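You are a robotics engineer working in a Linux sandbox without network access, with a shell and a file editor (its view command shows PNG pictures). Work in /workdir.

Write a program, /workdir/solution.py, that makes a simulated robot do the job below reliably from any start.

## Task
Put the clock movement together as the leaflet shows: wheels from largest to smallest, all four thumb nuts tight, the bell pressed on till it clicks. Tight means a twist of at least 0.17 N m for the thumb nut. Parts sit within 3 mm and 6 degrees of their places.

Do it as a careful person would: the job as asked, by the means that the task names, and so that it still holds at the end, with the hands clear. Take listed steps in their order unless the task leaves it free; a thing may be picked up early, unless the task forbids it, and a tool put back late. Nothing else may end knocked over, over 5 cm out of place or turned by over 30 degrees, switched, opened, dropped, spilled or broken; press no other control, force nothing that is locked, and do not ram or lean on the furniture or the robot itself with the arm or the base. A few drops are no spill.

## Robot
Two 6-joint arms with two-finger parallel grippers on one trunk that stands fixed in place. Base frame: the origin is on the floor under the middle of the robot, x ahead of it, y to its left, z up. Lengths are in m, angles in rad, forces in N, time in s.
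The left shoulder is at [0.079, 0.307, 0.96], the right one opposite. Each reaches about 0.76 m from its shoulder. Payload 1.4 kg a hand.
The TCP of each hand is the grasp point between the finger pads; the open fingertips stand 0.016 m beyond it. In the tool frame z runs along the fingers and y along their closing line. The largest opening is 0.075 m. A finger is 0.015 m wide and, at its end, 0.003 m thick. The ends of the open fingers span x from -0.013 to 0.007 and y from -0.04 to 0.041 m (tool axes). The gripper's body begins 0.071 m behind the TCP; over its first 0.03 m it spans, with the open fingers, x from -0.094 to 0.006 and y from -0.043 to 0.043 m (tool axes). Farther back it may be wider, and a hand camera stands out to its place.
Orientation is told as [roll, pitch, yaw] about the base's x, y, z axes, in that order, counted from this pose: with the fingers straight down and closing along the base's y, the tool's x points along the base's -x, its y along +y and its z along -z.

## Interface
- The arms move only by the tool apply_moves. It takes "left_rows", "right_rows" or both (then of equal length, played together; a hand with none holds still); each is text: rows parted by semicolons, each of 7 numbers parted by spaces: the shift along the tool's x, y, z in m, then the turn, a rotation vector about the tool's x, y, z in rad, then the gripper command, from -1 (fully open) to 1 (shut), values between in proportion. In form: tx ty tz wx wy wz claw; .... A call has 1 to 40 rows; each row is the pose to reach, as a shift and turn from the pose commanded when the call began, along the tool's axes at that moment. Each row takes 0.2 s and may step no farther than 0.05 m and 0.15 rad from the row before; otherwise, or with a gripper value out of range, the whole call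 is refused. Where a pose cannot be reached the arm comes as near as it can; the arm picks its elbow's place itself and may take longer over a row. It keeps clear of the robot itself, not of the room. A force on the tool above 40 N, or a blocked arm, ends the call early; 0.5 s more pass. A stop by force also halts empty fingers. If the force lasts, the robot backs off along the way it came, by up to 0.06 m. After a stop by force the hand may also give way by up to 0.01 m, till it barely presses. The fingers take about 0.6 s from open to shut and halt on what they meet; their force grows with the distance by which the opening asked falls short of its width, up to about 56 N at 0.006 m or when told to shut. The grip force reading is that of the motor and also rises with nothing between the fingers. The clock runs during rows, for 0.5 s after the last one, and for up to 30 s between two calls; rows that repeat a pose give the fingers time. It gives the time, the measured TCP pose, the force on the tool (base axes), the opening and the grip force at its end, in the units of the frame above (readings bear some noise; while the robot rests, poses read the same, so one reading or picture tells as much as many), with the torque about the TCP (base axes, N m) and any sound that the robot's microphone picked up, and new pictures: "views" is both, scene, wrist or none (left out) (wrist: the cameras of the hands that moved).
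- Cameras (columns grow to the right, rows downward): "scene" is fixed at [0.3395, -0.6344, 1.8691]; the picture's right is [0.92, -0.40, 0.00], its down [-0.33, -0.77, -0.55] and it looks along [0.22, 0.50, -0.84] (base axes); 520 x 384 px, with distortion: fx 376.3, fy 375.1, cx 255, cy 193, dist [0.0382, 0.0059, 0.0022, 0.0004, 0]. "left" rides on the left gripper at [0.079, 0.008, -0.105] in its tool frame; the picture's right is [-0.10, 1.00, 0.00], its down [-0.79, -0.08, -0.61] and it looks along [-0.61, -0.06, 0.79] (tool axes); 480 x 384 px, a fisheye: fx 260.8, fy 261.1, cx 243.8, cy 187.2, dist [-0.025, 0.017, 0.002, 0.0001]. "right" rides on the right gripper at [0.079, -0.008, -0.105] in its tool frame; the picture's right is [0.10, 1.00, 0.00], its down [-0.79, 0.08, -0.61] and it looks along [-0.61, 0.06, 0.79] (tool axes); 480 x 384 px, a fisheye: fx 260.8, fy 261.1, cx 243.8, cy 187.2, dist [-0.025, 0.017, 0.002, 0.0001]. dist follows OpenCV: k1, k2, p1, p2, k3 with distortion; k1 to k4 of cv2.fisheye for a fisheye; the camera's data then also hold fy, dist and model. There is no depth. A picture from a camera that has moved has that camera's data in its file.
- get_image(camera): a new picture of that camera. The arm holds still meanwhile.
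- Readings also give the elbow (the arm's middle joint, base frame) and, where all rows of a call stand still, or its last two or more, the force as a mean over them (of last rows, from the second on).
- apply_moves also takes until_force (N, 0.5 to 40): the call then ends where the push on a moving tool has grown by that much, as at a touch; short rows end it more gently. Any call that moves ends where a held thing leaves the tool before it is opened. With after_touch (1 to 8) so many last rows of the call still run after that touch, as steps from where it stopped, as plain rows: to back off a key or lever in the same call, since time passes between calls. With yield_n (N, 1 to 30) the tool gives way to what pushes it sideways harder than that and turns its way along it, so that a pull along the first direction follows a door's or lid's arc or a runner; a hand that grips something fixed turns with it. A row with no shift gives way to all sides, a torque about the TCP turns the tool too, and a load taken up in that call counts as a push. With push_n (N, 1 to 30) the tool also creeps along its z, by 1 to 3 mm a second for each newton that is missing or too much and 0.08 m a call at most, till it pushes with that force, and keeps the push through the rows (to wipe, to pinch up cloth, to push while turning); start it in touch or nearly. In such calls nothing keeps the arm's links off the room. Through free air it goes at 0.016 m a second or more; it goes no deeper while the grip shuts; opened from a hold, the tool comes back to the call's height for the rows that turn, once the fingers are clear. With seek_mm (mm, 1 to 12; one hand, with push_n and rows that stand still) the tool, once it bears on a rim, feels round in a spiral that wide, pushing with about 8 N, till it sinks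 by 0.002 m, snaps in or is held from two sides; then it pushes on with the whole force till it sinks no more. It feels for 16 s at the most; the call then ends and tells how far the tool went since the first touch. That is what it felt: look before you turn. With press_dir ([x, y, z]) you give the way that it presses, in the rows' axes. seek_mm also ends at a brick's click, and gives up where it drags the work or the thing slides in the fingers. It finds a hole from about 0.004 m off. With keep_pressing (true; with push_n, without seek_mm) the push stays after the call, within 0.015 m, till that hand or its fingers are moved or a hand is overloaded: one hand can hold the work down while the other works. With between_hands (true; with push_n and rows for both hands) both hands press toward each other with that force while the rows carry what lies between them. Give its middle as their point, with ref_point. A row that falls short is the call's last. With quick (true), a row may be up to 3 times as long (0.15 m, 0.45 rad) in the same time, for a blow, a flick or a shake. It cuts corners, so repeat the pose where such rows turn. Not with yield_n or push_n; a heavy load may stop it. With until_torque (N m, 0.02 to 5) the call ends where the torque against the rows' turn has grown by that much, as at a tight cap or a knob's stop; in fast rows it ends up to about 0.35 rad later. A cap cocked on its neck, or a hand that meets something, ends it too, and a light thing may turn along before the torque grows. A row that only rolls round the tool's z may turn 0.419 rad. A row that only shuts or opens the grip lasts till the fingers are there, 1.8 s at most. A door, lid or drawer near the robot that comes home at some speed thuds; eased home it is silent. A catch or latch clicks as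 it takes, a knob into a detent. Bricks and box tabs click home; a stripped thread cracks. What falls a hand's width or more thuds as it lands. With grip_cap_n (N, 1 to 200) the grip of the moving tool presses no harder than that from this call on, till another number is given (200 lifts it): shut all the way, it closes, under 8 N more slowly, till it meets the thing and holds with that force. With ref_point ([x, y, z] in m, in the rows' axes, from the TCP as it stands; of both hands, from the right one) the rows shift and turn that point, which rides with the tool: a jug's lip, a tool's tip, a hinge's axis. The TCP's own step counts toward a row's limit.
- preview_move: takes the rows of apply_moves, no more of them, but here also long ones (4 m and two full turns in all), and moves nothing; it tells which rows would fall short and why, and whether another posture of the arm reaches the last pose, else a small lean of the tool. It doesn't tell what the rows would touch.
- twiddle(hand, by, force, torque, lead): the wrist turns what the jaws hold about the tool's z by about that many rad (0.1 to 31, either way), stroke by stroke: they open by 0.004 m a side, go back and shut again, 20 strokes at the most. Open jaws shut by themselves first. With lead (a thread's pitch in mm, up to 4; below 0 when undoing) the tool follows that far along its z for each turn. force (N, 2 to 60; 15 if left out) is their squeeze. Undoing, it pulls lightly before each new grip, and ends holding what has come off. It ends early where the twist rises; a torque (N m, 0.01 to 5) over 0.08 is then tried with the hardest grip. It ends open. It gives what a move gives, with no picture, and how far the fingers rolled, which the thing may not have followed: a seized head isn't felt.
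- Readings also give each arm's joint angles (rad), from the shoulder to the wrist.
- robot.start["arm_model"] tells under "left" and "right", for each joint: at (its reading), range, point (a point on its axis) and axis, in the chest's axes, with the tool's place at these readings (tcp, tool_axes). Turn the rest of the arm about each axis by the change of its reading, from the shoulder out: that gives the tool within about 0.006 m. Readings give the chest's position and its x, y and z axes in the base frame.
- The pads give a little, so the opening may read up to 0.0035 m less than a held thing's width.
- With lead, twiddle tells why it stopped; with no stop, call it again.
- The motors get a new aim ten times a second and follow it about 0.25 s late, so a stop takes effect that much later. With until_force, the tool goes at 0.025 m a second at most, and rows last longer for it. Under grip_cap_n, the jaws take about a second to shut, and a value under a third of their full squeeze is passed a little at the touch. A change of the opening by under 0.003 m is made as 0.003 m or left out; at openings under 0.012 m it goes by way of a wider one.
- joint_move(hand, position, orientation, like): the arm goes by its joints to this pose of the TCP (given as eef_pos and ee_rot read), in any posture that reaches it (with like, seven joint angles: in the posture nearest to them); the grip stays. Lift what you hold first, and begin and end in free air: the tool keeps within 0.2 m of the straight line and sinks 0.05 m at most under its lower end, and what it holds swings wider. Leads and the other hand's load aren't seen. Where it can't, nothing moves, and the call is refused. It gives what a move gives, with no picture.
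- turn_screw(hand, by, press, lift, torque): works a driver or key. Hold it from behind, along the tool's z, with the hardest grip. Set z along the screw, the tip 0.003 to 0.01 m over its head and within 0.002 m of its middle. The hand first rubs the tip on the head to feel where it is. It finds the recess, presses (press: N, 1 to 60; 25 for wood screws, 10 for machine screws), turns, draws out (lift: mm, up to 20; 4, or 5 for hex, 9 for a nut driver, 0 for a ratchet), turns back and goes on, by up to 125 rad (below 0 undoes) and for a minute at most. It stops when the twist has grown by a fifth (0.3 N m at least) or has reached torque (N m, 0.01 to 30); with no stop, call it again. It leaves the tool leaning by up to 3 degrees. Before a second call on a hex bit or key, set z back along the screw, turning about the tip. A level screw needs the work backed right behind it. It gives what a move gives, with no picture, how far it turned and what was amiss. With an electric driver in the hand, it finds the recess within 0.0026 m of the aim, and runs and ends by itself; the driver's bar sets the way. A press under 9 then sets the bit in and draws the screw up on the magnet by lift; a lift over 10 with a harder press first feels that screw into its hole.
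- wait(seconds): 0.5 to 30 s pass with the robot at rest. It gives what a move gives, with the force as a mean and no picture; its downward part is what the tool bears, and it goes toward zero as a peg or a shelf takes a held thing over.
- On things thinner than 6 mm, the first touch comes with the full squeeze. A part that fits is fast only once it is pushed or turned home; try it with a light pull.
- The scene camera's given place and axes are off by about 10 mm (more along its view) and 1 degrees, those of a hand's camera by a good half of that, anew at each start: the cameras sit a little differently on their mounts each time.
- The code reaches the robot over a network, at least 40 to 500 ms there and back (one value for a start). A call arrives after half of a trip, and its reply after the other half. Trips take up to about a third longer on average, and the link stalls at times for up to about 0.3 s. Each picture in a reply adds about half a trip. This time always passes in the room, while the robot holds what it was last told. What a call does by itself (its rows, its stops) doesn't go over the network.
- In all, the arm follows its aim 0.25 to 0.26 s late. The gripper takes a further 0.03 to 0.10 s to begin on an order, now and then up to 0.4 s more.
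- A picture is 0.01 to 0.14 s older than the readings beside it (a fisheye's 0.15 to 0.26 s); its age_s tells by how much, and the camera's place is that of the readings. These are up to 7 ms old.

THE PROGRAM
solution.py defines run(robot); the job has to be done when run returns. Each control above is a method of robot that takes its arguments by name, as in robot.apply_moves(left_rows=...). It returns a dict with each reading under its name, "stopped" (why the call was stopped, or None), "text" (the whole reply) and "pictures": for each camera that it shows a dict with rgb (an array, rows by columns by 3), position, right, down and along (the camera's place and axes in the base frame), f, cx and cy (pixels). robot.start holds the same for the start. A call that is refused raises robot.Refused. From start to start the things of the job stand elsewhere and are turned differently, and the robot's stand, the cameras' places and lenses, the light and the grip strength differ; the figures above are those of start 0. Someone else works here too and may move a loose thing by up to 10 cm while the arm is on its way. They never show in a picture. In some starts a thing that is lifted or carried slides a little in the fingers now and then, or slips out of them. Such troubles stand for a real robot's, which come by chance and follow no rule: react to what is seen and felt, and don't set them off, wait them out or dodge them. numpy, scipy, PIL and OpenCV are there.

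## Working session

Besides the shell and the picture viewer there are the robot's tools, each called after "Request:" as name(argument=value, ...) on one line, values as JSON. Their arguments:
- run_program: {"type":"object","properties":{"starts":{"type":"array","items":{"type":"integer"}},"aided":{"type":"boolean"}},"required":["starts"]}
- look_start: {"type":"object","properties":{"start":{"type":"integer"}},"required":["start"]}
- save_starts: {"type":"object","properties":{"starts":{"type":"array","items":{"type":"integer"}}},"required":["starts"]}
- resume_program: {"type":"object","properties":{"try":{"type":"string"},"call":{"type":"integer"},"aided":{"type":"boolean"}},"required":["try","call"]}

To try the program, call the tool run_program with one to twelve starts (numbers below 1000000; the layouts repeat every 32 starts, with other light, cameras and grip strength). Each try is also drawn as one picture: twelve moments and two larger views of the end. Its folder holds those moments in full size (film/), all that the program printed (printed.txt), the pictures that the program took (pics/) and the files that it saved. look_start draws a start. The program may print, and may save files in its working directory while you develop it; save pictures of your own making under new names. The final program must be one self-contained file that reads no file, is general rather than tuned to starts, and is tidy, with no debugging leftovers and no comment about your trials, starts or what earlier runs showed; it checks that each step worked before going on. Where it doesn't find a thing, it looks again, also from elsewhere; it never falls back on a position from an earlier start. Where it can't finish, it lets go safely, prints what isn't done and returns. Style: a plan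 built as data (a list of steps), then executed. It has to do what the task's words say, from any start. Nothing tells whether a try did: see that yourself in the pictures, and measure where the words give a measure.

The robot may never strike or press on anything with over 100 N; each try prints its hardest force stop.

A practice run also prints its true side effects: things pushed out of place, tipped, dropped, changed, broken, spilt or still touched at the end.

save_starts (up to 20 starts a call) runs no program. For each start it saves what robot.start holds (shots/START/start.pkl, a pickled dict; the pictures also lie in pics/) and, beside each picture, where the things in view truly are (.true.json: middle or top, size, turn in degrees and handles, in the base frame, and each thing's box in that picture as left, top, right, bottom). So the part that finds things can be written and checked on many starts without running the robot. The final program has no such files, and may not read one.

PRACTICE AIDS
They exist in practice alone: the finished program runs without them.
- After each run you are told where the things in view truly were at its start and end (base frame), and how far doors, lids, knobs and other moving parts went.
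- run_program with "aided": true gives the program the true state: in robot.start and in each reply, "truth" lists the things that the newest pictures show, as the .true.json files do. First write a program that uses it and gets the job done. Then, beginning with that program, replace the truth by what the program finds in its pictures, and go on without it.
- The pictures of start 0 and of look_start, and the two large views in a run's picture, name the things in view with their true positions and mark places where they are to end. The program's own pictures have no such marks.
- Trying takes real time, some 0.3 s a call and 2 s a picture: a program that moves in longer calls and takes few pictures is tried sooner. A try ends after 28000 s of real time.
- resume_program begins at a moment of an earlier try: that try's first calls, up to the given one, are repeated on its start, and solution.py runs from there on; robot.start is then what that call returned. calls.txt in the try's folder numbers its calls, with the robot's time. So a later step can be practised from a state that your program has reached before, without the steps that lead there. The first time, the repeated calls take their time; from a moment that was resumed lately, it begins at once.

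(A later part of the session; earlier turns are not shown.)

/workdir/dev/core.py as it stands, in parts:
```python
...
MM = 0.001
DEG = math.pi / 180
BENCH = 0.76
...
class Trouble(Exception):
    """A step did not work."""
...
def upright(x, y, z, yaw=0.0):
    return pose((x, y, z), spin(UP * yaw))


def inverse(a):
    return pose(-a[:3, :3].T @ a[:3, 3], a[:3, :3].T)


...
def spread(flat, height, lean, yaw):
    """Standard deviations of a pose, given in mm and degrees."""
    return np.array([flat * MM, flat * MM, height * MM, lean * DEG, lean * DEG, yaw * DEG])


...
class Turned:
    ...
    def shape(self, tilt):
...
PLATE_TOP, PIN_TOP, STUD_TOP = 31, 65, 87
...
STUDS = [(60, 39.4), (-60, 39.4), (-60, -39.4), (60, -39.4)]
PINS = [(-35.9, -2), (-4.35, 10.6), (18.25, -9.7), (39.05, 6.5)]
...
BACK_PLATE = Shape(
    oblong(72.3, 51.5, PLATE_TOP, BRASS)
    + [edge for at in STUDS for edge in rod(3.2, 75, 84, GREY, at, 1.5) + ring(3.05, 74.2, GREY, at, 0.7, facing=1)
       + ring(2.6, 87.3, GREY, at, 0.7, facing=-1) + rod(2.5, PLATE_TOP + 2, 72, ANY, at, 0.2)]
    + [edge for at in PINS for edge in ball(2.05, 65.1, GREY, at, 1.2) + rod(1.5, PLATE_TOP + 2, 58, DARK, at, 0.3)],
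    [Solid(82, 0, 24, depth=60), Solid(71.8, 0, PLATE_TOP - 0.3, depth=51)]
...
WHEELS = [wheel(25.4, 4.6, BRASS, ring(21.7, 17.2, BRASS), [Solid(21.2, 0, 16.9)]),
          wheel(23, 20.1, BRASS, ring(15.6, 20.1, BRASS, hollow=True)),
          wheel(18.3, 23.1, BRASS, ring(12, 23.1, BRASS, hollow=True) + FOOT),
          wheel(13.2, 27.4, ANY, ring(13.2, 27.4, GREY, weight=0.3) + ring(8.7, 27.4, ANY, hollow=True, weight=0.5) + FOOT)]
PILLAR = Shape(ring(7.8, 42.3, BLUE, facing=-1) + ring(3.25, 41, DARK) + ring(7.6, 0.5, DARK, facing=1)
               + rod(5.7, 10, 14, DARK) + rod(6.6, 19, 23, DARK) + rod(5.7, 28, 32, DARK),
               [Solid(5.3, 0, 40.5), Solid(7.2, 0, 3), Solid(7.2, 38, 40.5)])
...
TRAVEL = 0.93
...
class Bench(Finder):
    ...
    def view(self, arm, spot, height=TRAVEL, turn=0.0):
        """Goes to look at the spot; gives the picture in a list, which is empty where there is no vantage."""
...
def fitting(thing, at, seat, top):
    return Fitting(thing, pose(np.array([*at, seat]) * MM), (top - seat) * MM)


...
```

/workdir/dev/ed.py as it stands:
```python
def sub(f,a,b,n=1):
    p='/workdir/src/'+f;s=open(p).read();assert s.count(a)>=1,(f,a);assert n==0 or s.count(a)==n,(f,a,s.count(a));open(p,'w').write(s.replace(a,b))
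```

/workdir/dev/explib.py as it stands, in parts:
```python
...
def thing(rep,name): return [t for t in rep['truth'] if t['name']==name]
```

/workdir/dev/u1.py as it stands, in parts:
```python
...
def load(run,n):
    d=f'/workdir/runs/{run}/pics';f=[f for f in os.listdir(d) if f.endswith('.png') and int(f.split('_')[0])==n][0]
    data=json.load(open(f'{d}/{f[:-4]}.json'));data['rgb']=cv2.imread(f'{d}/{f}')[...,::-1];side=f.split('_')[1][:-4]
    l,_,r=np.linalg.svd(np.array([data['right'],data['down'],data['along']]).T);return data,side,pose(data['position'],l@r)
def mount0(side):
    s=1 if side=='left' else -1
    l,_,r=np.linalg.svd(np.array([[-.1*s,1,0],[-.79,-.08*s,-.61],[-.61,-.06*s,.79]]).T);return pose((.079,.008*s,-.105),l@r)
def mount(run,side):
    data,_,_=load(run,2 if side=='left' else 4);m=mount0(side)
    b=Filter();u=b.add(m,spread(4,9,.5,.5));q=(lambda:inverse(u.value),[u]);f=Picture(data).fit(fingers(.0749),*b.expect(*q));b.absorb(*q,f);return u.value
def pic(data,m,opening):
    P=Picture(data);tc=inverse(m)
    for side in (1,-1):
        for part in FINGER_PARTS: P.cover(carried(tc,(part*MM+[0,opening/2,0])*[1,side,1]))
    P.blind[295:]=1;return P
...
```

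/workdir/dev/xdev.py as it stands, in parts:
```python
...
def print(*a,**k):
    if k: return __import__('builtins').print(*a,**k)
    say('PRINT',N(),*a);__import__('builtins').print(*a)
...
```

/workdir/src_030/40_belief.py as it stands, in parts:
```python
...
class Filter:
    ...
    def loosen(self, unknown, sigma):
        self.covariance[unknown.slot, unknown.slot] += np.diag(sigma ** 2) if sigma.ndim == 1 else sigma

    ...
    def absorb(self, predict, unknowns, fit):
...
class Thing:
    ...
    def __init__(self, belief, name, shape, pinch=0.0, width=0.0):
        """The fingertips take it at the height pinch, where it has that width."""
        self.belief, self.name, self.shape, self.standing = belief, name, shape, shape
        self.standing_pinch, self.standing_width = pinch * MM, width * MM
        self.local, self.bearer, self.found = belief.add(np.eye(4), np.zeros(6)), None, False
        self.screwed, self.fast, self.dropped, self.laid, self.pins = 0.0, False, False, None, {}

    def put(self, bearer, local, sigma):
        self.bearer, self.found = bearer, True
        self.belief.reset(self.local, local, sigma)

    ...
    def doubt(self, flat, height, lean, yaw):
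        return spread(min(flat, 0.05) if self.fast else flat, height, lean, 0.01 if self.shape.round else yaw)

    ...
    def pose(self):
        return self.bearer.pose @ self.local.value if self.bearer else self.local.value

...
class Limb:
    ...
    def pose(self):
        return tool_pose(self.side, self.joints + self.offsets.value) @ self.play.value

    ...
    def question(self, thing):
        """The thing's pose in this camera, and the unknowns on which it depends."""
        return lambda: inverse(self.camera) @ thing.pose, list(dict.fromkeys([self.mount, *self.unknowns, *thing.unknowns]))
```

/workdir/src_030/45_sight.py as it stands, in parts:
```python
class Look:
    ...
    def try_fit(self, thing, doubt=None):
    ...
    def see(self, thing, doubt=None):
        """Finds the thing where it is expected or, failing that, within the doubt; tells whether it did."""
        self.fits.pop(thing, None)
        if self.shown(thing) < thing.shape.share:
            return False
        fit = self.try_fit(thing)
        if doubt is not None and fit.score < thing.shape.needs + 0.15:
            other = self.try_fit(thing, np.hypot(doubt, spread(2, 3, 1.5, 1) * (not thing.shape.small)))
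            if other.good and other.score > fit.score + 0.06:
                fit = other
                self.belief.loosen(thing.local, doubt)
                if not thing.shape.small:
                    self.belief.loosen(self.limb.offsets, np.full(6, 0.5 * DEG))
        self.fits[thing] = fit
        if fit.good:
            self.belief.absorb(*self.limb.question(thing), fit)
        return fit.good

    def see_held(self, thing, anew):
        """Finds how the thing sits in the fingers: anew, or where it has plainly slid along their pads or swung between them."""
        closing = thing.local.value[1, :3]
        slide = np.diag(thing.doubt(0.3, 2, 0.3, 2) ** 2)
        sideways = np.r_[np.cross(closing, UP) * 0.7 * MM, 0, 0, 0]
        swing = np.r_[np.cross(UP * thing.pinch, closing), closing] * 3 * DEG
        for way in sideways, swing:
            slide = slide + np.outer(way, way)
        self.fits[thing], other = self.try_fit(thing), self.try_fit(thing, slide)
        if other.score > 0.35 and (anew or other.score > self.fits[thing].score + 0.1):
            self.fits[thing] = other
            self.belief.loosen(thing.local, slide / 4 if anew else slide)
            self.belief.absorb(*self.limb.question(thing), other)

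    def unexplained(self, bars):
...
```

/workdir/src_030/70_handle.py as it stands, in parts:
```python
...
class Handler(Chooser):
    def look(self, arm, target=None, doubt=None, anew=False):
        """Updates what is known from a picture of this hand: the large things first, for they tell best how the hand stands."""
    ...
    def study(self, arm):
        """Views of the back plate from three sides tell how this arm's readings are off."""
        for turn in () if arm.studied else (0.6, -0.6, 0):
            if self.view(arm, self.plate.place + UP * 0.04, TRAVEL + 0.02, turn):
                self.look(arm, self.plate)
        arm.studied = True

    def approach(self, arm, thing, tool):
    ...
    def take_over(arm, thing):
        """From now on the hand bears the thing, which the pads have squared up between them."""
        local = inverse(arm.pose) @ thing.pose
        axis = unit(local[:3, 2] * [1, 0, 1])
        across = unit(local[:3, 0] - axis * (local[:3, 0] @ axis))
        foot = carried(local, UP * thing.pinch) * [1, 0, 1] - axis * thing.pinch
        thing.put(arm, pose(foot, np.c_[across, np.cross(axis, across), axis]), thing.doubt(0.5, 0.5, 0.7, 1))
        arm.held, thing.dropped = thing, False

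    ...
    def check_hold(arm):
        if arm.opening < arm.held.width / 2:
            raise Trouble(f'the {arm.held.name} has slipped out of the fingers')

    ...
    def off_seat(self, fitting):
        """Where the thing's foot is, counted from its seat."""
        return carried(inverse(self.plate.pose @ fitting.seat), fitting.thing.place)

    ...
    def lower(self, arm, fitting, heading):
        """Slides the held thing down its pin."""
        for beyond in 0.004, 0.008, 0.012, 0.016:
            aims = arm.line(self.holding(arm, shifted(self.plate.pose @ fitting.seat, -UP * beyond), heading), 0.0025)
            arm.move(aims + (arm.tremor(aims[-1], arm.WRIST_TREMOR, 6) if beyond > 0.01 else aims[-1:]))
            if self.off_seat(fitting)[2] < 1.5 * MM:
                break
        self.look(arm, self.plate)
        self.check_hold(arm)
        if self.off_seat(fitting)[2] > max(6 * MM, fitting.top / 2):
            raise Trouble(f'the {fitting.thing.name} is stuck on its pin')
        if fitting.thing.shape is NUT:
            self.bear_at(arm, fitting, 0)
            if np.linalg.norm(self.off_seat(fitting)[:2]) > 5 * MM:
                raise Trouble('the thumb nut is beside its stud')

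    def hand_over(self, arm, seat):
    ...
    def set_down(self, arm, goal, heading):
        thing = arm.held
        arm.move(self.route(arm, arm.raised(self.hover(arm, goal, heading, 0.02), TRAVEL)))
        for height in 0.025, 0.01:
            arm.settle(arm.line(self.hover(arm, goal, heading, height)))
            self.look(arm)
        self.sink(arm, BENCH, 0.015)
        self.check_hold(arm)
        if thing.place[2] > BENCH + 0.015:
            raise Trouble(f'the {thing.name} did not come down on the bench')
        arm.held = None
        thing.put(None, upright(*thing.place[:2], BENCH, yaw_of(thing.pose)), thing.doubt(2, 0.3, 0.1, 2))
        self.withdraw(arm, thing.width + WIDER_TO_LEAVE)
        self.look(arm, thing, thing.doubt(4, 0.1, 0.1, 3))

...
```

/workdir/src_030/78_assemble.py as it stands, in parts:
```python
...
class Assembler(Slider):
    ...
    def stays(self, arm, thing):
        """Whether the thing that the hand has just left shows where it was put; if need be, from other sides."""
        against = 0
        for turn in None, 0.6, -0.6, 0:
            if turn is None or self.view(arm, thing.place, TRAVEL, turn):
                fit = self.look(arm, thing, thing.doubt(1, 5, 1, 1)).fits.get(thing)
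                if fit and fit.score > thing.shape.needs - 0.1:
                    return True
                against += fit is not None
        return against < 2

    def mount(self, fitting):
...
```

```bash
cd /workdir; cat src/72_right.py src/65_stance.py; grep -n "check_hold\|self.pick(\|see(" src/*.py; cat dev/ed.py
```

```text
# ---------------------------------------------------------------- standing up a part that has fallen

LEANS = np.arange(-40, 46, 5) * DEG
ACROSS = np.array([90, -90, 65, -65, 0]) * DEG
PLAIN = 0.13
SKEWS = np.array([0, 15, -15, 35, -35, 60, -60, 90]) * DEG


class Righter(Handler):
    def ways_to_take(self, arm, thing):
        """Grips of a fallen part, each as cost, heading and lean. The best ones lie square across its axis."""
        bearing = arm.heading_to(thing.place)
        if thing.shape.tilt > 3:
            headings = [(0, bearing + turn) for turn in ACROSS]
        else:
            headings = [(abs(skew) / DEG, bearing + wrapped(yaw_of(thing.pose) + skew + half - bearing))
                        for skew in SKEWS for half in (0, math.pi)]
        for skew, heading in headings:
            for lean in LEANS[1:] if thing.pinch < 0.01 else LEANS:
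                cost = self.awkwardness(arm, thing, thing.place, heading, lean, WIDER_TO_TAKE, 0.036)
                if cost < math.inf:
                    yield 4 * cost + 2 * skew + 0.5 * tilt_cost(abs(lean)), heading, lean

    def ways_to_give(self, arm, thing, free):
        """For each lean the best open spot, and a heading at which the part lies handy for a further turn."""
        stops = sorted(free, key=lambda option: max(0.4, arm.distance_to(option[0][:3, 3])) - 2 * min(option[1], 0.07))[:40:4]
        for lean in LEANS:
            cost, k, heading = min(((self.awkwardness(arm, thing, stop[:3, 3], heading, lean, WIDER_TO_LEAVE, 0.036)
                                     + 8 * (turn == 0) + 0.3 * k, k, heading)
                                    for k, (stop, _) in enumerate(stops) for turn in ACROSS
                                    for heading in [arm.heading_to(stop[:3, 3]) + turn]), default=(math.inf, 0, 0))
            if cost < math.inf:
                yield cost + 0.5 * tilt_cost(abs(lean)), heading, lean, stops[k][0][:3, 3]

    def roll_over(self, thing):
        """Takes a fallen part, turns it toward upright by as much as the hand can lean, and sets it down."""
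        plans, free = [], self.free_poses(thing, thing.standing)
        for arm in self.arms:
            takes = list(self.ways_to_take(arm, thing))
            for more, give, end, stop in self.ways_to_give(arm, thing, free) if takes else ():
                for cost, take, start in takes:
                    axis = spin((0, start - end, 0)) @ spin(-UP * take) @ thing.axis
                    axis = -axis if thing.standing is PILLAR and axis[2] < 0 else axis
                    left = math.atan2(np.hypot(*axis[:2]), axis[2])
                    plans.append((Stance(cost + more + left / DEG, arm, start, take, give), end, axis, left, stop))
        if not plans:
            thing.lose()
            raise Trouble(f'no hand can take the fallen {thing.name}')
        stance, end, axis, left, stop = min(plans, key=lambda plan: plan[0].cost)
        self.pick(thing, stance)
        spot, yaw = carried(thing.local.value, UP * thing.shape.spot), math.atan2(axis[1], axis[0])
        thing.shape = Fallen(TURNED[thing.standing], left)
        axes = hand_pose((0, 0, 0), -yaw, end)[:3, :3].T
        thing.put(stance.arm, pose(spot, axes) @ pose(-UP * thing.shape.spot), thing.doubt(0.5, 0.5, 2, 0.5))
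        self.set_down(stance.arm, upright(*stop, stance.give + yaw), stance.give)

    def inspect(self, nut):
        """Finds out which way up a nut lies: from close by its top is plain, while its collar glints."""
        level, nut.shape = nut.place[2], NUT
        stance = cheapest(self.stance(arm, nut, nut.pose, nut.pose, 0.01) for arm in self.arms)
        if stance.arm is None:
            self.missed.append(nut)
            raise Trouble('no hand can get near the thumb nut')
        arm = stance.arm
        arm.set_opening(nut.width + WIDER_TO_TAKE)
        self.descend(arm, nut, UP * nut.pinch, stance.take, stance.tilt, (0.035, 0.018, 0.009))
        look = self.look(arm, nut, nut.doubt(2, 0.2, 0.1, 0))
        if look.picture.mottle(carried(inverse(arm.camera) @ nut.pose, NUT_FACE)) > PLAIN:
            nut.shape = Fallen(TURNED[NUT], math.pi)
            nut.put(None, upright(*nut.place[:2], level), nut.doubt(2, 1, 0.5, 1))
        arm.lift(0.04)

    def stand_up(self, thing):
        """Sees to it that the thing's place is known and that it stands upright. Pictures tell poorly which way a lying nut
        points, so the way in which it was laid down is kept for the next search."""
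        for _ in range(6):
            if not thing.known:
                self.look_for(thing)
            if thing.standing is NUT and thing.dropped and abs(thing.axis[2]) > 0.9:
                self.inspect(thing)
            if not thing.fallen:
                return
            if isinstance(thing.bearer, Arm):
                self.put_away(thing.bearer)
            else:
                self.roll_over(thing)
            thing.laid = yaw_of(thing.pose) if thing.standing is NUT and abs(thing.axis[2]) < 0.5 else None
            thing.lose()
        raise Trouble(f'the {thing.name} could not be stood up')


# ---------------------------------------------------------------- choosing how to take a thing

@dataclass(eq=False)
class Fitting:
    """A thing, its seat on the back plate, and how far the pin that it goes over stands above that seat."""
    thing: Thing
    seat: np.ndarray
    top: float

    @property
    def care(self):
        """How much an upright hand matters: a short thing in a tilted hand is hard to judge."""
        return 2.5 if self.thing.shape is NUT else 1.0


@dataclass
class Stance:
    """The hand's tilt, and its headings where it takes a thing and where it gives it up."""
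    cost: float = math.inf
    arm: Arm = None
    tilt: float = 0.0
    take: float = 0.0
    give: float = 0.0


TILTS = np.arange(8, 51, 3) * DEG
TURNS = np.arange(-90, 91, 10) * DEG
WIDER_TO_TAKE, WIDER_TO_LEAVE = 0.02, 0.009
RELAY_COST = 3.0
BENCH_DEPTH = 0.35


def tilt_cost(tilt):
    return 0.15 * tilt / DEG + 0.02 * np.maximum(0, tilt / DEG - 25) ** 2


def cheapest(stances):
    return min([Stance(), *stances], key=lambda stance: stance.cost)


class Chooser(Bench):
    def awkwardness(self, arm, thing, place, heading, tilt, wider, rise):
        """How crowded and how twisted a pinch of the thing at this place is, and how like one that has led to trouble.
        Infinite where it can't be done."""
        tool = pinching(place + UP * thing.pinch, heading, tilt)
        if min(arm.room(tool), arm.room(shifted(tool, UP * rise))) < 0.07:
            return math.inf
        gap = self.clearance(arm, tool, thing.width + wider, [thing]) / MM
        alike = sum(math.exp(-(wrapped(heading - way) / 0.45) ** 2) for other, spot, way in self.shunned
                    if other is arm and np.linalg.norm((spot - place)[:2]) < 0.03)
        crowded = np.interp(gap, (1, 7, 16), (6.5, 0.9, 0), left=math.inf)
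        return crowded + 1.5 * abs(wrapped(heading - arm.heading_to(place))) + 5 * alike

    def giving(self, arm, thing, goal, top, tilt, headings=None):
        headings = arm.heading_to(goal[:3, 3]) + TURNS if headings is None else headings
        return min((self.awkwardness(arm, thing, goal[:3, 3], heading, tilt, WIDER_TO_LEAVE, top + 0.016), heading)
                   for heading in headings)

    def stance(self, arm, thing, start, goal, top, care=1.0):
        """The best way for this arm to carry the thing from one pose to another; the hand's tilt can't change on the way."""
        found = []
        for tilt in TILTS:
            if tilt_cost(tilt) * care > cheapest(found).cost:
                break
            takes = sorted((self.awkwardness(arm, thing, start[:3, 3], heading, tilt, WIDER_TO_TAKE, 0.036), heading)
                           for heading in arm.heading_to(start[:3, 3]) + TURNS)
            for cost, take in takes[:1] if thing.shape.round else takes:
                if cost < math.inf:
                    bearing, turn = arm.heading_to(goal[:3, 3]), yaw_of(goal) - yaw_of(start)
                    headings = None if thing.shape.round else [bearing + wrapped(take + turn - bearing, math.pi)]
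                    more, give = self.giving(arm, thing, goal, top, tilt, headings)
                    found.append(Stance(cost + more + tilt_cost(tilt) * care, arm, tilt, take, give))
        return cheapest(found)

    def free_room(self, points, but, overhang=0.0):
        """How far these spots on the bench lie from the chest's knobs or the bench's front edge, and how far from the things."""
        depth, gaps = -carried(inverse(self.chest.pose), points)[..., 0], []
        for thing in self.things:
            if thing.known and thing.bearer is None and thing not in (self.chest, *but):
                local = carried(inverse(upright(*thing.place, yaw_of(thing.pose))), points)
                gaps += [solid.beside(local) for solid in thing.shape.solids]
        return np.array([np.minimum(BENCH_DEPTH - depth, depth - Drawers.KNOB_LENGTH * MM) + overhang, np.min(gaps, 0)])

    def free_poses(self, thing, shape=None):
        """Poses in which the thing can be stood on the bench, each with the room round it."""
        shape = shape or thing.shape
        ys = [other.place[1] for other in self.things if other.known and other is not self.chest]
        yaws = [0.0] if shape.round else np.arange(0, 180, 22.5) * DEG
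        poses = [upright(x, y, BENCH, yaw) for x in self.chest.place[0] - np.arange(0.1, BENCH_DEPTH, 0.015)
                 for y in np.arange(min(ys), max(ys), 0.015) for yaw in yaws]
        gaps = self.free_room(np.array([carried(at, shape.points[::3]) for at in poses]), [thing]).min((0, 2))
        return [(at, gap) for at, gap in zip(poses, gaps) if gap > 0.014]

    def relay(self, thing, goal, top, care):
        """The best way over a stop on the bench, where the thing is taken anew with another tilt or by the other hand."""
        best, free = (math.inf, None, None), self.free_poses(thing)
        for first in self.arms:
            for second in self.arms:
                def promise(option):
                    place = option[0][:3, 3]
                    return (max(first.distance_to(place), first.distance_to(thing.place))
                            + 2 * max(second.distance_to(place), second.distance_to(goal[:3, 3]) - 0.03) - min(option[1], 0.04))

                for stop, _ in sorted(free, key=promise)[:9:2]:
                    there = self.stance(first, thing, thing.pose, stop, 0, 0.25)
                    if there.cost + RELAY_COST < best[0]:
                        cost = there.cost + RELAY_COST + self.stance(second, thing, stop, goal, top, care).cost
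                        best = min(best, (cost, there, stop), key=lambda option: option[0])
        return best


src/45_sight.py:47:    def see(self, thing, doubt=None):
src/55_find.py:35:                elif rank > 0 and (look.see(thing) or thing in look.fits):
src/55_find.py:153:                    look.see(thing)
src/70_handle.py:16:                look.see(thing, doubt)
src/70_handle.py:18:                look.see(thing, None if thing.shape.small or thing.bearer else thing.doubt(6, 0.1, 0.1, 3))
src/70_handle.py:98:        self.check_hold(arm)
src/70_handle.py:102:    def check_hold(arm):
src/70_handle.py:190:        self.check_hold(arm)
src/70_handle.py:199:            self.check_hold(arm)
src/70_handle.py:218:        self.check_hold(arm)
src/70_handle.py:247:        self.check_hold(arm)
src/70_handle.py:296:                self.pick(thing, there)
src/70_handle.py:302:        self.pick(thing, stance)
src/72_right.py:50:        self.pick(thing, stance)
src/75_slide.py:120:                self.pick(thing, stance)
def sub(f,a,b,n=1):
    p='/workdir/src/'+f;s=open(p).read();assert s.count(a)>=1,(f,a);assert n==0 or s.count(a)==n,(f,a,s.count(a));open(p,'w').write(s.replace(a,b))
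```

```bash
cd /workdir; cp -r src src_031; cd dev; cat > e40.py <<'EOF'
from ed import sub
sub('40_belief.py','''        self.screwed, self.fast, self.dropped, self.laid, self.pins = 0.0, False, False, None, {}
''','''        self.screwed, self.fast, self.dropped, self.laid, self.pins, self.mishaps = 0.0, False, False, None, {}, 0
''')
sub('40_belief.py','''    @property
    def axis(self):''','''    @property
    def badly_held(self):
        """Whether so much has gone wrong with the present grip that the thing is better taken anew."""
        return self.shape.round and self.mishaps > 1

    @property
    def axis(self):''')
sub('45_sight.py','''    def see(self, thing, doubt=None):
        """Finds the thing where it is expected or, failing that, within the doubt; tells whether it did."""
''','''    def see(self, thing, doubt=None, sought=False):
        """Finds the thing where it is expected or, failing that, within the doubt; tells whether it did.
        For a large thing that is sought, a far better fit counts even where the hand hides much of it."""
''')
sub('45_sight.py','''            if other.good and other.score > fit.score + 0.06:
''','''            other.good |= sought and not thing.shape.small and other.score > max(thing.shape.needs + 0.03, fit.score + 0.1)
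            if other.good and other.score > fit.score + 0.06:
''')
sub('45_sight.py','''        self.fits[thing], other = self.try_fit(thing), self.try_fit(thing, slide)
        if other.score > 0.35 and (anew or other.score > self.fits[thing].score + 0.1):
            self.fits[thing] = other
            self.belief.loosen(thing.local, slide / 4 if anew else slide)
            self.belief.absorb(*self.limb.question(thing), other)
''','''        self.fits[thing], near = self.try_fit(thing), self.try_fit(thing, slide)
        far = self.try_fit(thing, 6 * slide) if near.score < 0.42 and not thing.fallen else near
        if far.score > max(0.42, near.score + 0.14):
            self.fits[thing], looser = far, 6 * slide
            thing.mishaps += 2
        elif near.score > 0.35 and (anew or near.score > self.fits[thing].score + 0.1):
            self.fits[thing], looser = near, slide / 4 if anew else slide
        else:
            return
        self.belief.loosen(thing.local, looser)
        self.belief.absorb(*self.limb.question(thing), self.fits[thing])
''')
sub('70_handle.py','look.see(thing, doubt)','look.see(thing, doubt, True)')
sub('70_handle.py','arm.held, thing.dropped = thing, False','arm.held, thing.dropped, thing.mishaps = thing, False, 0')
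sub('70_handle.py','''    def check_hold(arm):
        if arm.opening < arm.held.width / 2:
            raise Trouble(f'the {arm.held.name} has slipped out of the fingers')
''','''    def check_hold(arm, closely=False):
        if arm.opening < arm.held.width / 2:
            raise Trouble(f'the {arm.held.name} has slipped out of the fingers')
        if closely and arm.held.badly_held:
            raise Trouble(f'the {arm.held.name} has slid in the fingers')
''')
sub('70_handle.py','''        self.check_hold(arm)
        fitting.thing.pins[self.plate] = fitting.seat''','''        self.check_hold(arm, True)
        fitting.thing.pins[self.plate] = fitting.seat''')
sub('70_handle.py','''            self.look(arm, self.plate)
            self.check_hold(arm)
            off = self.off_seat(fitting)''','''            self.look(arm, self.plate, self.plate.doubt(2, 0.2, 0.1, 1))
            self.check_hold(arm, True)
            off = self.off_seat(fitting)''')
sub('70_handle.py','''        self.look(arm, self.plate)
        self.check_hold(arm)
        if self.off_seat(fitting)[2] > max''','''        self.look(arm, self.plate, self.plate.doubt(2, 0.2, 0.1, 1))
        self.check_hold(arm)
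        if self.off_seat(fitting)[2] > max''')
sub('70_handle.py','''            if np.linalg.norm(self.off_seat(fitting)[:2]) > 5 * MM:
                raise Trouble('the thumb nut is beside its stud')
''','''        if np.linalg.norm(self.off_seat(fitting)[:2]) > 5.5 * MM:
            raise Trouble(f'the {fitting.thing.name} is beside its pin')
''')
sub('70_handle.py','''            if cost < math.inf:
                return arm, heading
''','''            if cost < math.inf and not thing.badly_held:
                return arm, heading
''')
sub('78_assemble.py','''        """Whether the thing that the hand has just left shows where it was put; if need be, from other sides."""
        against = 0
        for turn in None, 0.6, -0.6, 0:
            if turn is None or self.view(arm, thing.place, TRAVEL, turn):
                fit = self.look(arm, thing, thing.doubt(1, 5, 1, 1)).fits.get(thing)
                if fit and fit.score > thing.shape.needs - 0.1:
                    return True
                against += fit is not None
        return against < 2
''','''        """Whether the thing that the hand has just left shows where it was put. Till that is plain, views from other sides
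        are added; a bare pin can pass for a small thing in a single one."""
        bar, total = thing.shape.needs - (0.04 if thing.shape.small else 0.15), 0
        for turn in None, 0.6, -0.6, 0:
            if turn is None or self.view(arm, thing.place, TRAVEL, turn):
                fit = self.look(arm, thing, thing.doubt(1, 5, 1, 1)).fits.get(thing)
                total += fit.score - bar if fit else 0
                if total > 0.1:
                    break
        return total >= 0
''')
sub('78_assemble.py','''                arm.held = None
            if not arm.parked:''','''                arm.held = None
            if arm.held:
                arm.held.mishaps += 1
            if not arm.parked:''')
EOF
python e40.py && ./build.sh && cat > u3.py <<'EOF'
from u1 import *
for run,plate,ns,sh,seat,others in (('031_start3205',upright(.418,-.05,BENCH,-53*DEG),(442,443),PILLAR,STUDS[2],list(zip(WHEELS,PINS))),('031_start3209',upright(.439,.037,BENCH,101*DEG),(942,943),WHEELS[1],PINS[1],[(WHEELS[0],PINS[0])])):
    m=mount(run,'left')
    for n,op in zip(ns,(.026,.075)):
        data,side,C=load(run,n);P=pic(data,m,op);at=inverse(C@inverse(mount0(side))@m)@plate
        scr=lambda at:[(s,at@pose(np.array([*p,PLATE_TOP])*MM)) for s,p in others]
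        f=P.fit(BACK_PLATE,at,np.diag(spread(14,9,2,3)**2),scr(at));f=P.fit(BACK_PLATE,f.pose,np.diag(spread(3,3,1,1)**2),scr(f.pose))
        g=[P.fit(sh,f.pose@pose(np.array([*seat,PLATE_TOP])*MM),np.diag(s**2),scr(f.pose)+[(BACK_PLATE,f.pose)]).score for s in (spread(.8,1,.6,.01),spread(1.3,5,1.2,.01))]
        print(run,n,'plate %.2f'%f.score,np.array(g)*100)
EOF
python u3.py; grep -h -B3 "MOUNTED" ../runs/032*/log.txt ../runs/026*/log.txt | grep -c MOUNTED
```

```text
031_start3205 442 plate 0.67 [14.9 24.9]
031_start3205 443 plate 0.56 [16.6 42. ]
031_start3209 942 plate 0.65 [20.2 31.8]
031_start3209 943 plate 0.75 [40.3 40.5]
189
```

```bash
cd /workdir; ls; ls src; wc -l src/*.py; ls runs | tail -20
```

```text
__pycache__
dev
log.txt
pics
runs
shots
solution.py
src
src_019
src_020
src_020b
src_023
src_023b
src_024
src_026
src_030
src_031
start0
tmp
10_math.py
20_shapes.py
30_vision.py
40_belief.py
45_sight.py
50_arm.py
55_find.py
60_bench.py
65_stance.py
70_handle.py
72_right.py
75_slide.py
78_assemble.py
80_plan.py
   125 src/10_math.py
   348 src/20_shapes.py
   206 src/30_vision.py
   183 src/40_belief.py
   102 src/45_sight.py
   212 src/50_arm.py
   171 src/55_find.py
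   156 src/60_bench.py
   111 src/65_stance.py
   307 src/70_handle.py
    91 src/72_right.py
   192 src/75_slide.py
   238 src/78_assemble.py
    59 src/80_plan.py
  2501 total
027_start181
028_start181
029_start181
030_start3200
030_start3201
031_start3202
031_start3203
031_start3204
031_start3205
031_start3206
031_start3207
031_start3208
031_start3209
031_start3210
031_start3211
031_start3212
031_start3213
032_start3205
032_start3208
032_start3209
```

```bash
cd /workdir; cat src/[0-9]*.py > solution.py; python -m py_compile solution.py && echo ok; python -m pyflakes solution.py; awk 'length>130' solution.py | wc -l; cat src/40_belief.py src/45_sight.py
```

```text
ok
0
# ---------------------------------------------------------------- what is known, and how well

class Unknown:
    """A pose, or six joint offsets, that the filter estimates."""

    def __init__(self, value, slot):
        self.value, self.slot = value, slot

    def moved(self, start, step):
        self.value = start + step if start.ndim == 1 else nudged(start, step)


class Filter:
    def __init__(self):
        self.unknowns, self.covariance = [], np.zeros((0, 0))

    def add(self, value, sigma):
        size = len(self.covariance)
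        self.unknowns.append(Unknown(value, slice(size, size + 6)))
        self.covariance = np.pad(self.covariance, (0, 6))
        self.loosen(self.unknowns[-1], sigma)
        return self.unknowns[-1]

    def loosen(self, unknown, sigma):
        self.covariance[unknown.slot, unknown.slot] += np.diag(sigma ** 2) if sigma.ndim == 1 else sigma

    def reset(self, unknown, value, sigma):
        unknown.value = value
        self.covariance[unknown.slot] = self.covariance[:, unknown.slot] = 0
        self.loosen(unknown, sigma)

    def state(self):
        return [unknown.value for unknown in self.unknowns], self.covariance.copy()

    def restore(self, state):
        self.covariance = state[1].copy()
        for unknown, value in zip(self.unknowns, state[0]):
            unknown.value = value

    def linearise(self, predict, unknowns):
        expected, slopes = predict(), np.zeros((6, len(self.covariance)))
        for unknown in unknowns:
            value = unknown.value
            for k, step in enumerate(np.eye(6) * 1e-5):
                unknown.moved(value, step)
                slopes[:, unknown.slot.start + k] = step_between(expected, predict()) / 1e-5
            unknown.value = value
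        return expected, slopes

    def expect(self, predict, unknowns):
        expected, slopes = self.linearise(predict, unknowns)
        return expected, slopes @ self.covariance @ slopes.T

    def absorb(self, predict, unknowns, fit):
        starts, change = [unknown.value for unknown in self.unknowns], np.zeros(len(self.covariance))
        for _ in range(3):
            expected, slopes = self.linearise(predict, unknowns)
            shared = self.covariance @ slopes.T
            gain = shared @ np.linalg.inv(np.eye(6) + fit.information @ slopes @ shared)
            before, change = change, gain @ (fit.pull + fit.information @ (step_between(expected, fit.pose) + slopes @ change))
            for unknown, start in zip(self.unknowns, starts):
                unknown.moved(start, change[unknown.slot])
            if abs(change - before).max() < 0.005:
                break
        self.covariance -= gain @ fit.information @ shared.T
        self.covariance = (self.covariance + self.covariance.T) / 2


class Thing:
    """A part; its place is counted from what bears it: another thing, an arm, or (None) the base frame.
    It is fast once it sits so deep on its stud or post that it can't leave it."""

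    def __init__(self, belief, name, shape, pinch=0.0, width=0.0):
        """The fingertips take it at the height pinch, where it has that width."""
        self.belief, self.name, self.shape, self.standing = belief, name, shape, shape
        self.standing_pinch, self.standing_width = pinch * MM, width * MM
        self.local, self.bearer, self.found = belief.add(np.eye(4), np.zeros(6)), None, False
        self.screwed, self.fast, self.dropped, self.laid, self.pins, self.mishaps = 0.0, False, False, None, {}, 0

    def put(self, bearer, local, sigma):
        self.bearer, self.found = bearer, True
        self.belief.reset(self.local, local, sigma)

    def lose(self):
        self.put(None, upright(*self.place[:2], BENCH), np.zeros(6))
        self.shape, self.found, self.dropped = self.standing, False, True
        self.screwed, self.fast = 0.0, False

    @property
    def fallen(self):
        return isinstance(self.shape, Fallen)

    @property
    def badly_held(self):
        """Whether so much has gone wrong with the present grip that the thing is better taken anew."""
        return self.shape.round and self.mishaps > 1

    @property
    def axis(self):
        """The way from its foot to its top."""
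        return (self.pose @ self.shape.lie if self.fallen else self.pose)[:3, 2]

    @property
    def pinch(self):
        return max(self.shape.spot, 7.5 * MM) if self.fallen else self.standing_pinch

    @property
    def width(self):
        return self.shape.width if self.fallen else self.standing_width

    def doubt(self, flat, height, lean, yaw):
        return spread(min(flat, 0.05) if self.fast else flat, height, lean, 0.01 if self.shape.round else yaw)

    @property
    def known(self):
        return self.found and (self.bearer.known if isinstance(self.bearer, Thing) else True)

    @property
    def pose(self):
        return self.bearer.pose @ self.local.value if self.bearer else self.local.value

    @property
    def place(self):
        return self.pose[:3, 3]

    @property
    def unknowns(self):
        return [self.local] + (self.bearer.unknowns if self.bearer else [])


class Limb:
    """Where a tool and its camera truly are, given the joint readings."""
    PLAY = spread(0.9, 0.9, 0.25, 0.25)

    def __init__(self, belief, side, reply):
        self.belief, self.side = belief, side
        self.offsets = belief.add(np.zeros(6), np.array([0.7, 1.2, 1.4, 2.3, 1.8, 2.5]) * DEG)
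        self.play = belief.add(np.eye(4), self.PLAY)
        self.read(reply)
        data = reply['pictures'][side]
        left, _, right = np.linalg.svd(np.array([data['right'], data['down'], data['along']]).T)
        camera = pose(data['position'], left @ right)
        self.mount = belief.add(inverse(tool_pose(side, self.joints)) @ camera, spread(4, 9, 0.5, 0.5))

    def read(self, reply):
        axes = Rotation.from_euler('xyz', reply[self.side + '_ee_rot']).as_matrix() @ DOWN
        self.joints = joints_for(self.side, pose(reply[self.side + '_eef_pos'], axes))[0]
        self.reply, self.opening = reply, reply[self.side + '_opening']

    @property
    def pose(self):
        return tool_pose(self.side, self.joints + self.offsets.value) @ self.play.value

    @property
    def unknowns(self):
        return [self.offsets, self.play]

    @property
    def camera(self):
        return self.pose @ self.mount.value

    def fit_mount(self, data):
        """Finds the camera's place on the hand from the outline of the fingers."""
        question = (lambda: inverse(self.mount.value), [self.mount])
        fit = Picture(data).fit(fingers(self.opening), *self.belief.expect(*question))
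        if fit.score > 0.55:
            self.belief.absorb(*question, fit)
        return fit.score > 0.55

    def picture(self, data):
        """A new picture, with the hand blanked out."""
        picture, to_camera = Picture(data), inverse(self.mount.value)
        for side in (1, -1):
            for part in FINGER_PARTS:
                picture.cover(carried(to_camera, (part * MM + [0, self.opening / 2, 0]) * [1, side, 1]))
        picture.blind[295:] = 1
        return picture

    def question(self, thing):
        """The thing's pose in this camera, and the unknowns on which it depends."""
        return lambda: inverse(self.camera) @ thing.pose, list(dict.fromkeys([self.mount, *self.unknowns, *thing.unknowns]))


class Look:
    """One picture of one hand, used to update what is known."""

    def __init__(self, limb, things):
        self.limb, self.belief, self.things, self.joints = limb, limb.belief, things, limb.joints
        self.picture = limb.picture(limb.reply['pictures'][limb.side])
        self.fits, self.later = {}, None
        self.belief.loosen(limb.offsets, np.full(6, 0.03 * DEG))
        self.belief.reset(limb.play, np.eye(4), limb.PLAY)

    def __enter__(self):
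        """Takes the limb back to where it was for this picture; the joints' play is found anew with each."""
        self.later, self.limb.joints = self.limb.joints, self.joints
        self.belief.reset(self.limb.play, np.eye(4), self.limb.PLAY)
        return self

    def __exit__(self, *_):
        self.limb.joints = self.later
        self.belief.reset(self.limb.play, np.eye(4), self.limb.PLAY)

    def screens(self, thing):
        """The other things that may stand between the camera and this one."""
        camera, far = self.limb.camera, self.distance(thing)
        return [(other.shape, inverse(camera) @ other.pose) for other in self.things
                if other is not thing and other.known and self.distance(other) < far + 0.1
                and np.linalg.norm(other.place - thing.place) < 0.25]

    def distance(self, thing):
        return np.linalg.norm(thing.place - self.limb.camera[:3, 3])

    def shown(self, thing):
        """The share of the thing's edges that the picture should show."""
        if not thing.known or self.distance(thing) > thing.shape.range:
            return 0
        at = inverse(self.limb.camera) @ thing.pose
        return self.picture.trace(thing.shape, at, self.screens(thing))[-1].sum() / thing.shape.weight.sum() * (at[2, 3] > 0.02)

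    def try_fit(self, thing, doubt=None):
        expected, covariance = self.belief.expect(*self.limb.question(thing))
        if doubt is not None:
            covariance = covariance + (np.diag(doubt ** 2) if doubt.ndim == 1 else doubt)
        fit = self.picture.fit(thing.shape, expected, covariance, self.screens(thing))
        vague = math.sqrt(covariance[0, 0] + covariance[1, 1]) > 4 * MM
        fit.good = fit.score > thing.shape.needs + 0.07 * vague and fit.shown > thing.shape.share * (1 + vague)
        return fit

    def see(self, thing, doubt=None, sought=False):
        """Finds the thing where it is expected or, failing that, within the doubt; tells whether it did.
        For a large thing that is sought, a far better fit counts even where the hand hides much of it."""
        self.fits.pop(thing, None)
        if self.shown(thing) < thing.shape.share:
            return False
        fit = self.try_fit(thing)
        if doubt is not None and fit.score < thing.shape.needs + 0.15:
            other = self.try_fit(thing, np.hypot(doubt, spread(2, 3, 1.5, 1) * (not thing.shape.small)))
            other.good |= sought and not thing.shape.small and other.score > max(thing.shape.needs + 0.03, fit.score + 0.1)
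            if other.good and other.score > fit.score + 0.06:
                fit = other
                self.belief.loosen(thing.local, doubt)
                if not thing.shape.small:
                    self.belief.loosen(self.limb.offsets, np.full(6, 0.5 * DEG))
        self.fits[thing] = fit
        if fit.good:
            self.belief.absorb(*self.limb.question(thing), fit)
        return fit.good

    def see_held(self, thing, anew):
        """Finds how the thing sits in the fingers: anew, or where it has plainly slid along their pads or swung between them."""
        closing = thing.local.value[1, :3]
        slide = np.diag(thing.doubt(0.3, 2, 0.3, 2) ** 2)
        sideways = np.r_[np.cross(closing, UP) * 0.7 * MM, 0, 0, 0]
        swing = np.r_[np.cross(UP * thing.pinch, closing), closing] * 3 * DEG
        for way in sideways, swing:
            slide = slide + np.outer(way, way)
        self.fits[thing], near = self.try_fit(thing), self.try_fit(thing, slide)
        far = self.try_fit(thing, 6 * slide) if near.score < 0.42 and not thing.fallen else near
        if far.score > max(0.42, near.score + 0.14):
            self.fits[thing], looser = far, 6 * slide
            thing.mishaps += 2
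        elif near.score > 0.35 and (anew or near.score > self.fits[thing].score + 0.1):
            self.fits[thing], looser = near, slide / 4 if anew else slide
        else:
            return
        self.belief.loosen(thing.local, looser)
        self.belief.absorb(*self.limb.question(thing), self.fits[thing])

    def unexplained(self, bars):
        """A copy in which the known small things and these bars of the large ones are hidden."""
        look = copy(self)
        look.picture = copy(self.picture)
        look.picture.blind = self.picture.blind.copy()
        with look:
            for thing in self.things:
                if thing.known and look.distance(thing) < 0.45:
                    for points in bars.get(thing.shape, [thing.shape.points * [1.2, 1.2, 1]] * thing.shape.small):
                        look.picture.cover(carried(inverse(self.limb.camera) @ thing.pose, points))
        return look

    def saw(self, thing):
        return thing in self.fits and self.fits[thing].good
python3.13: No module named pyflakes
```

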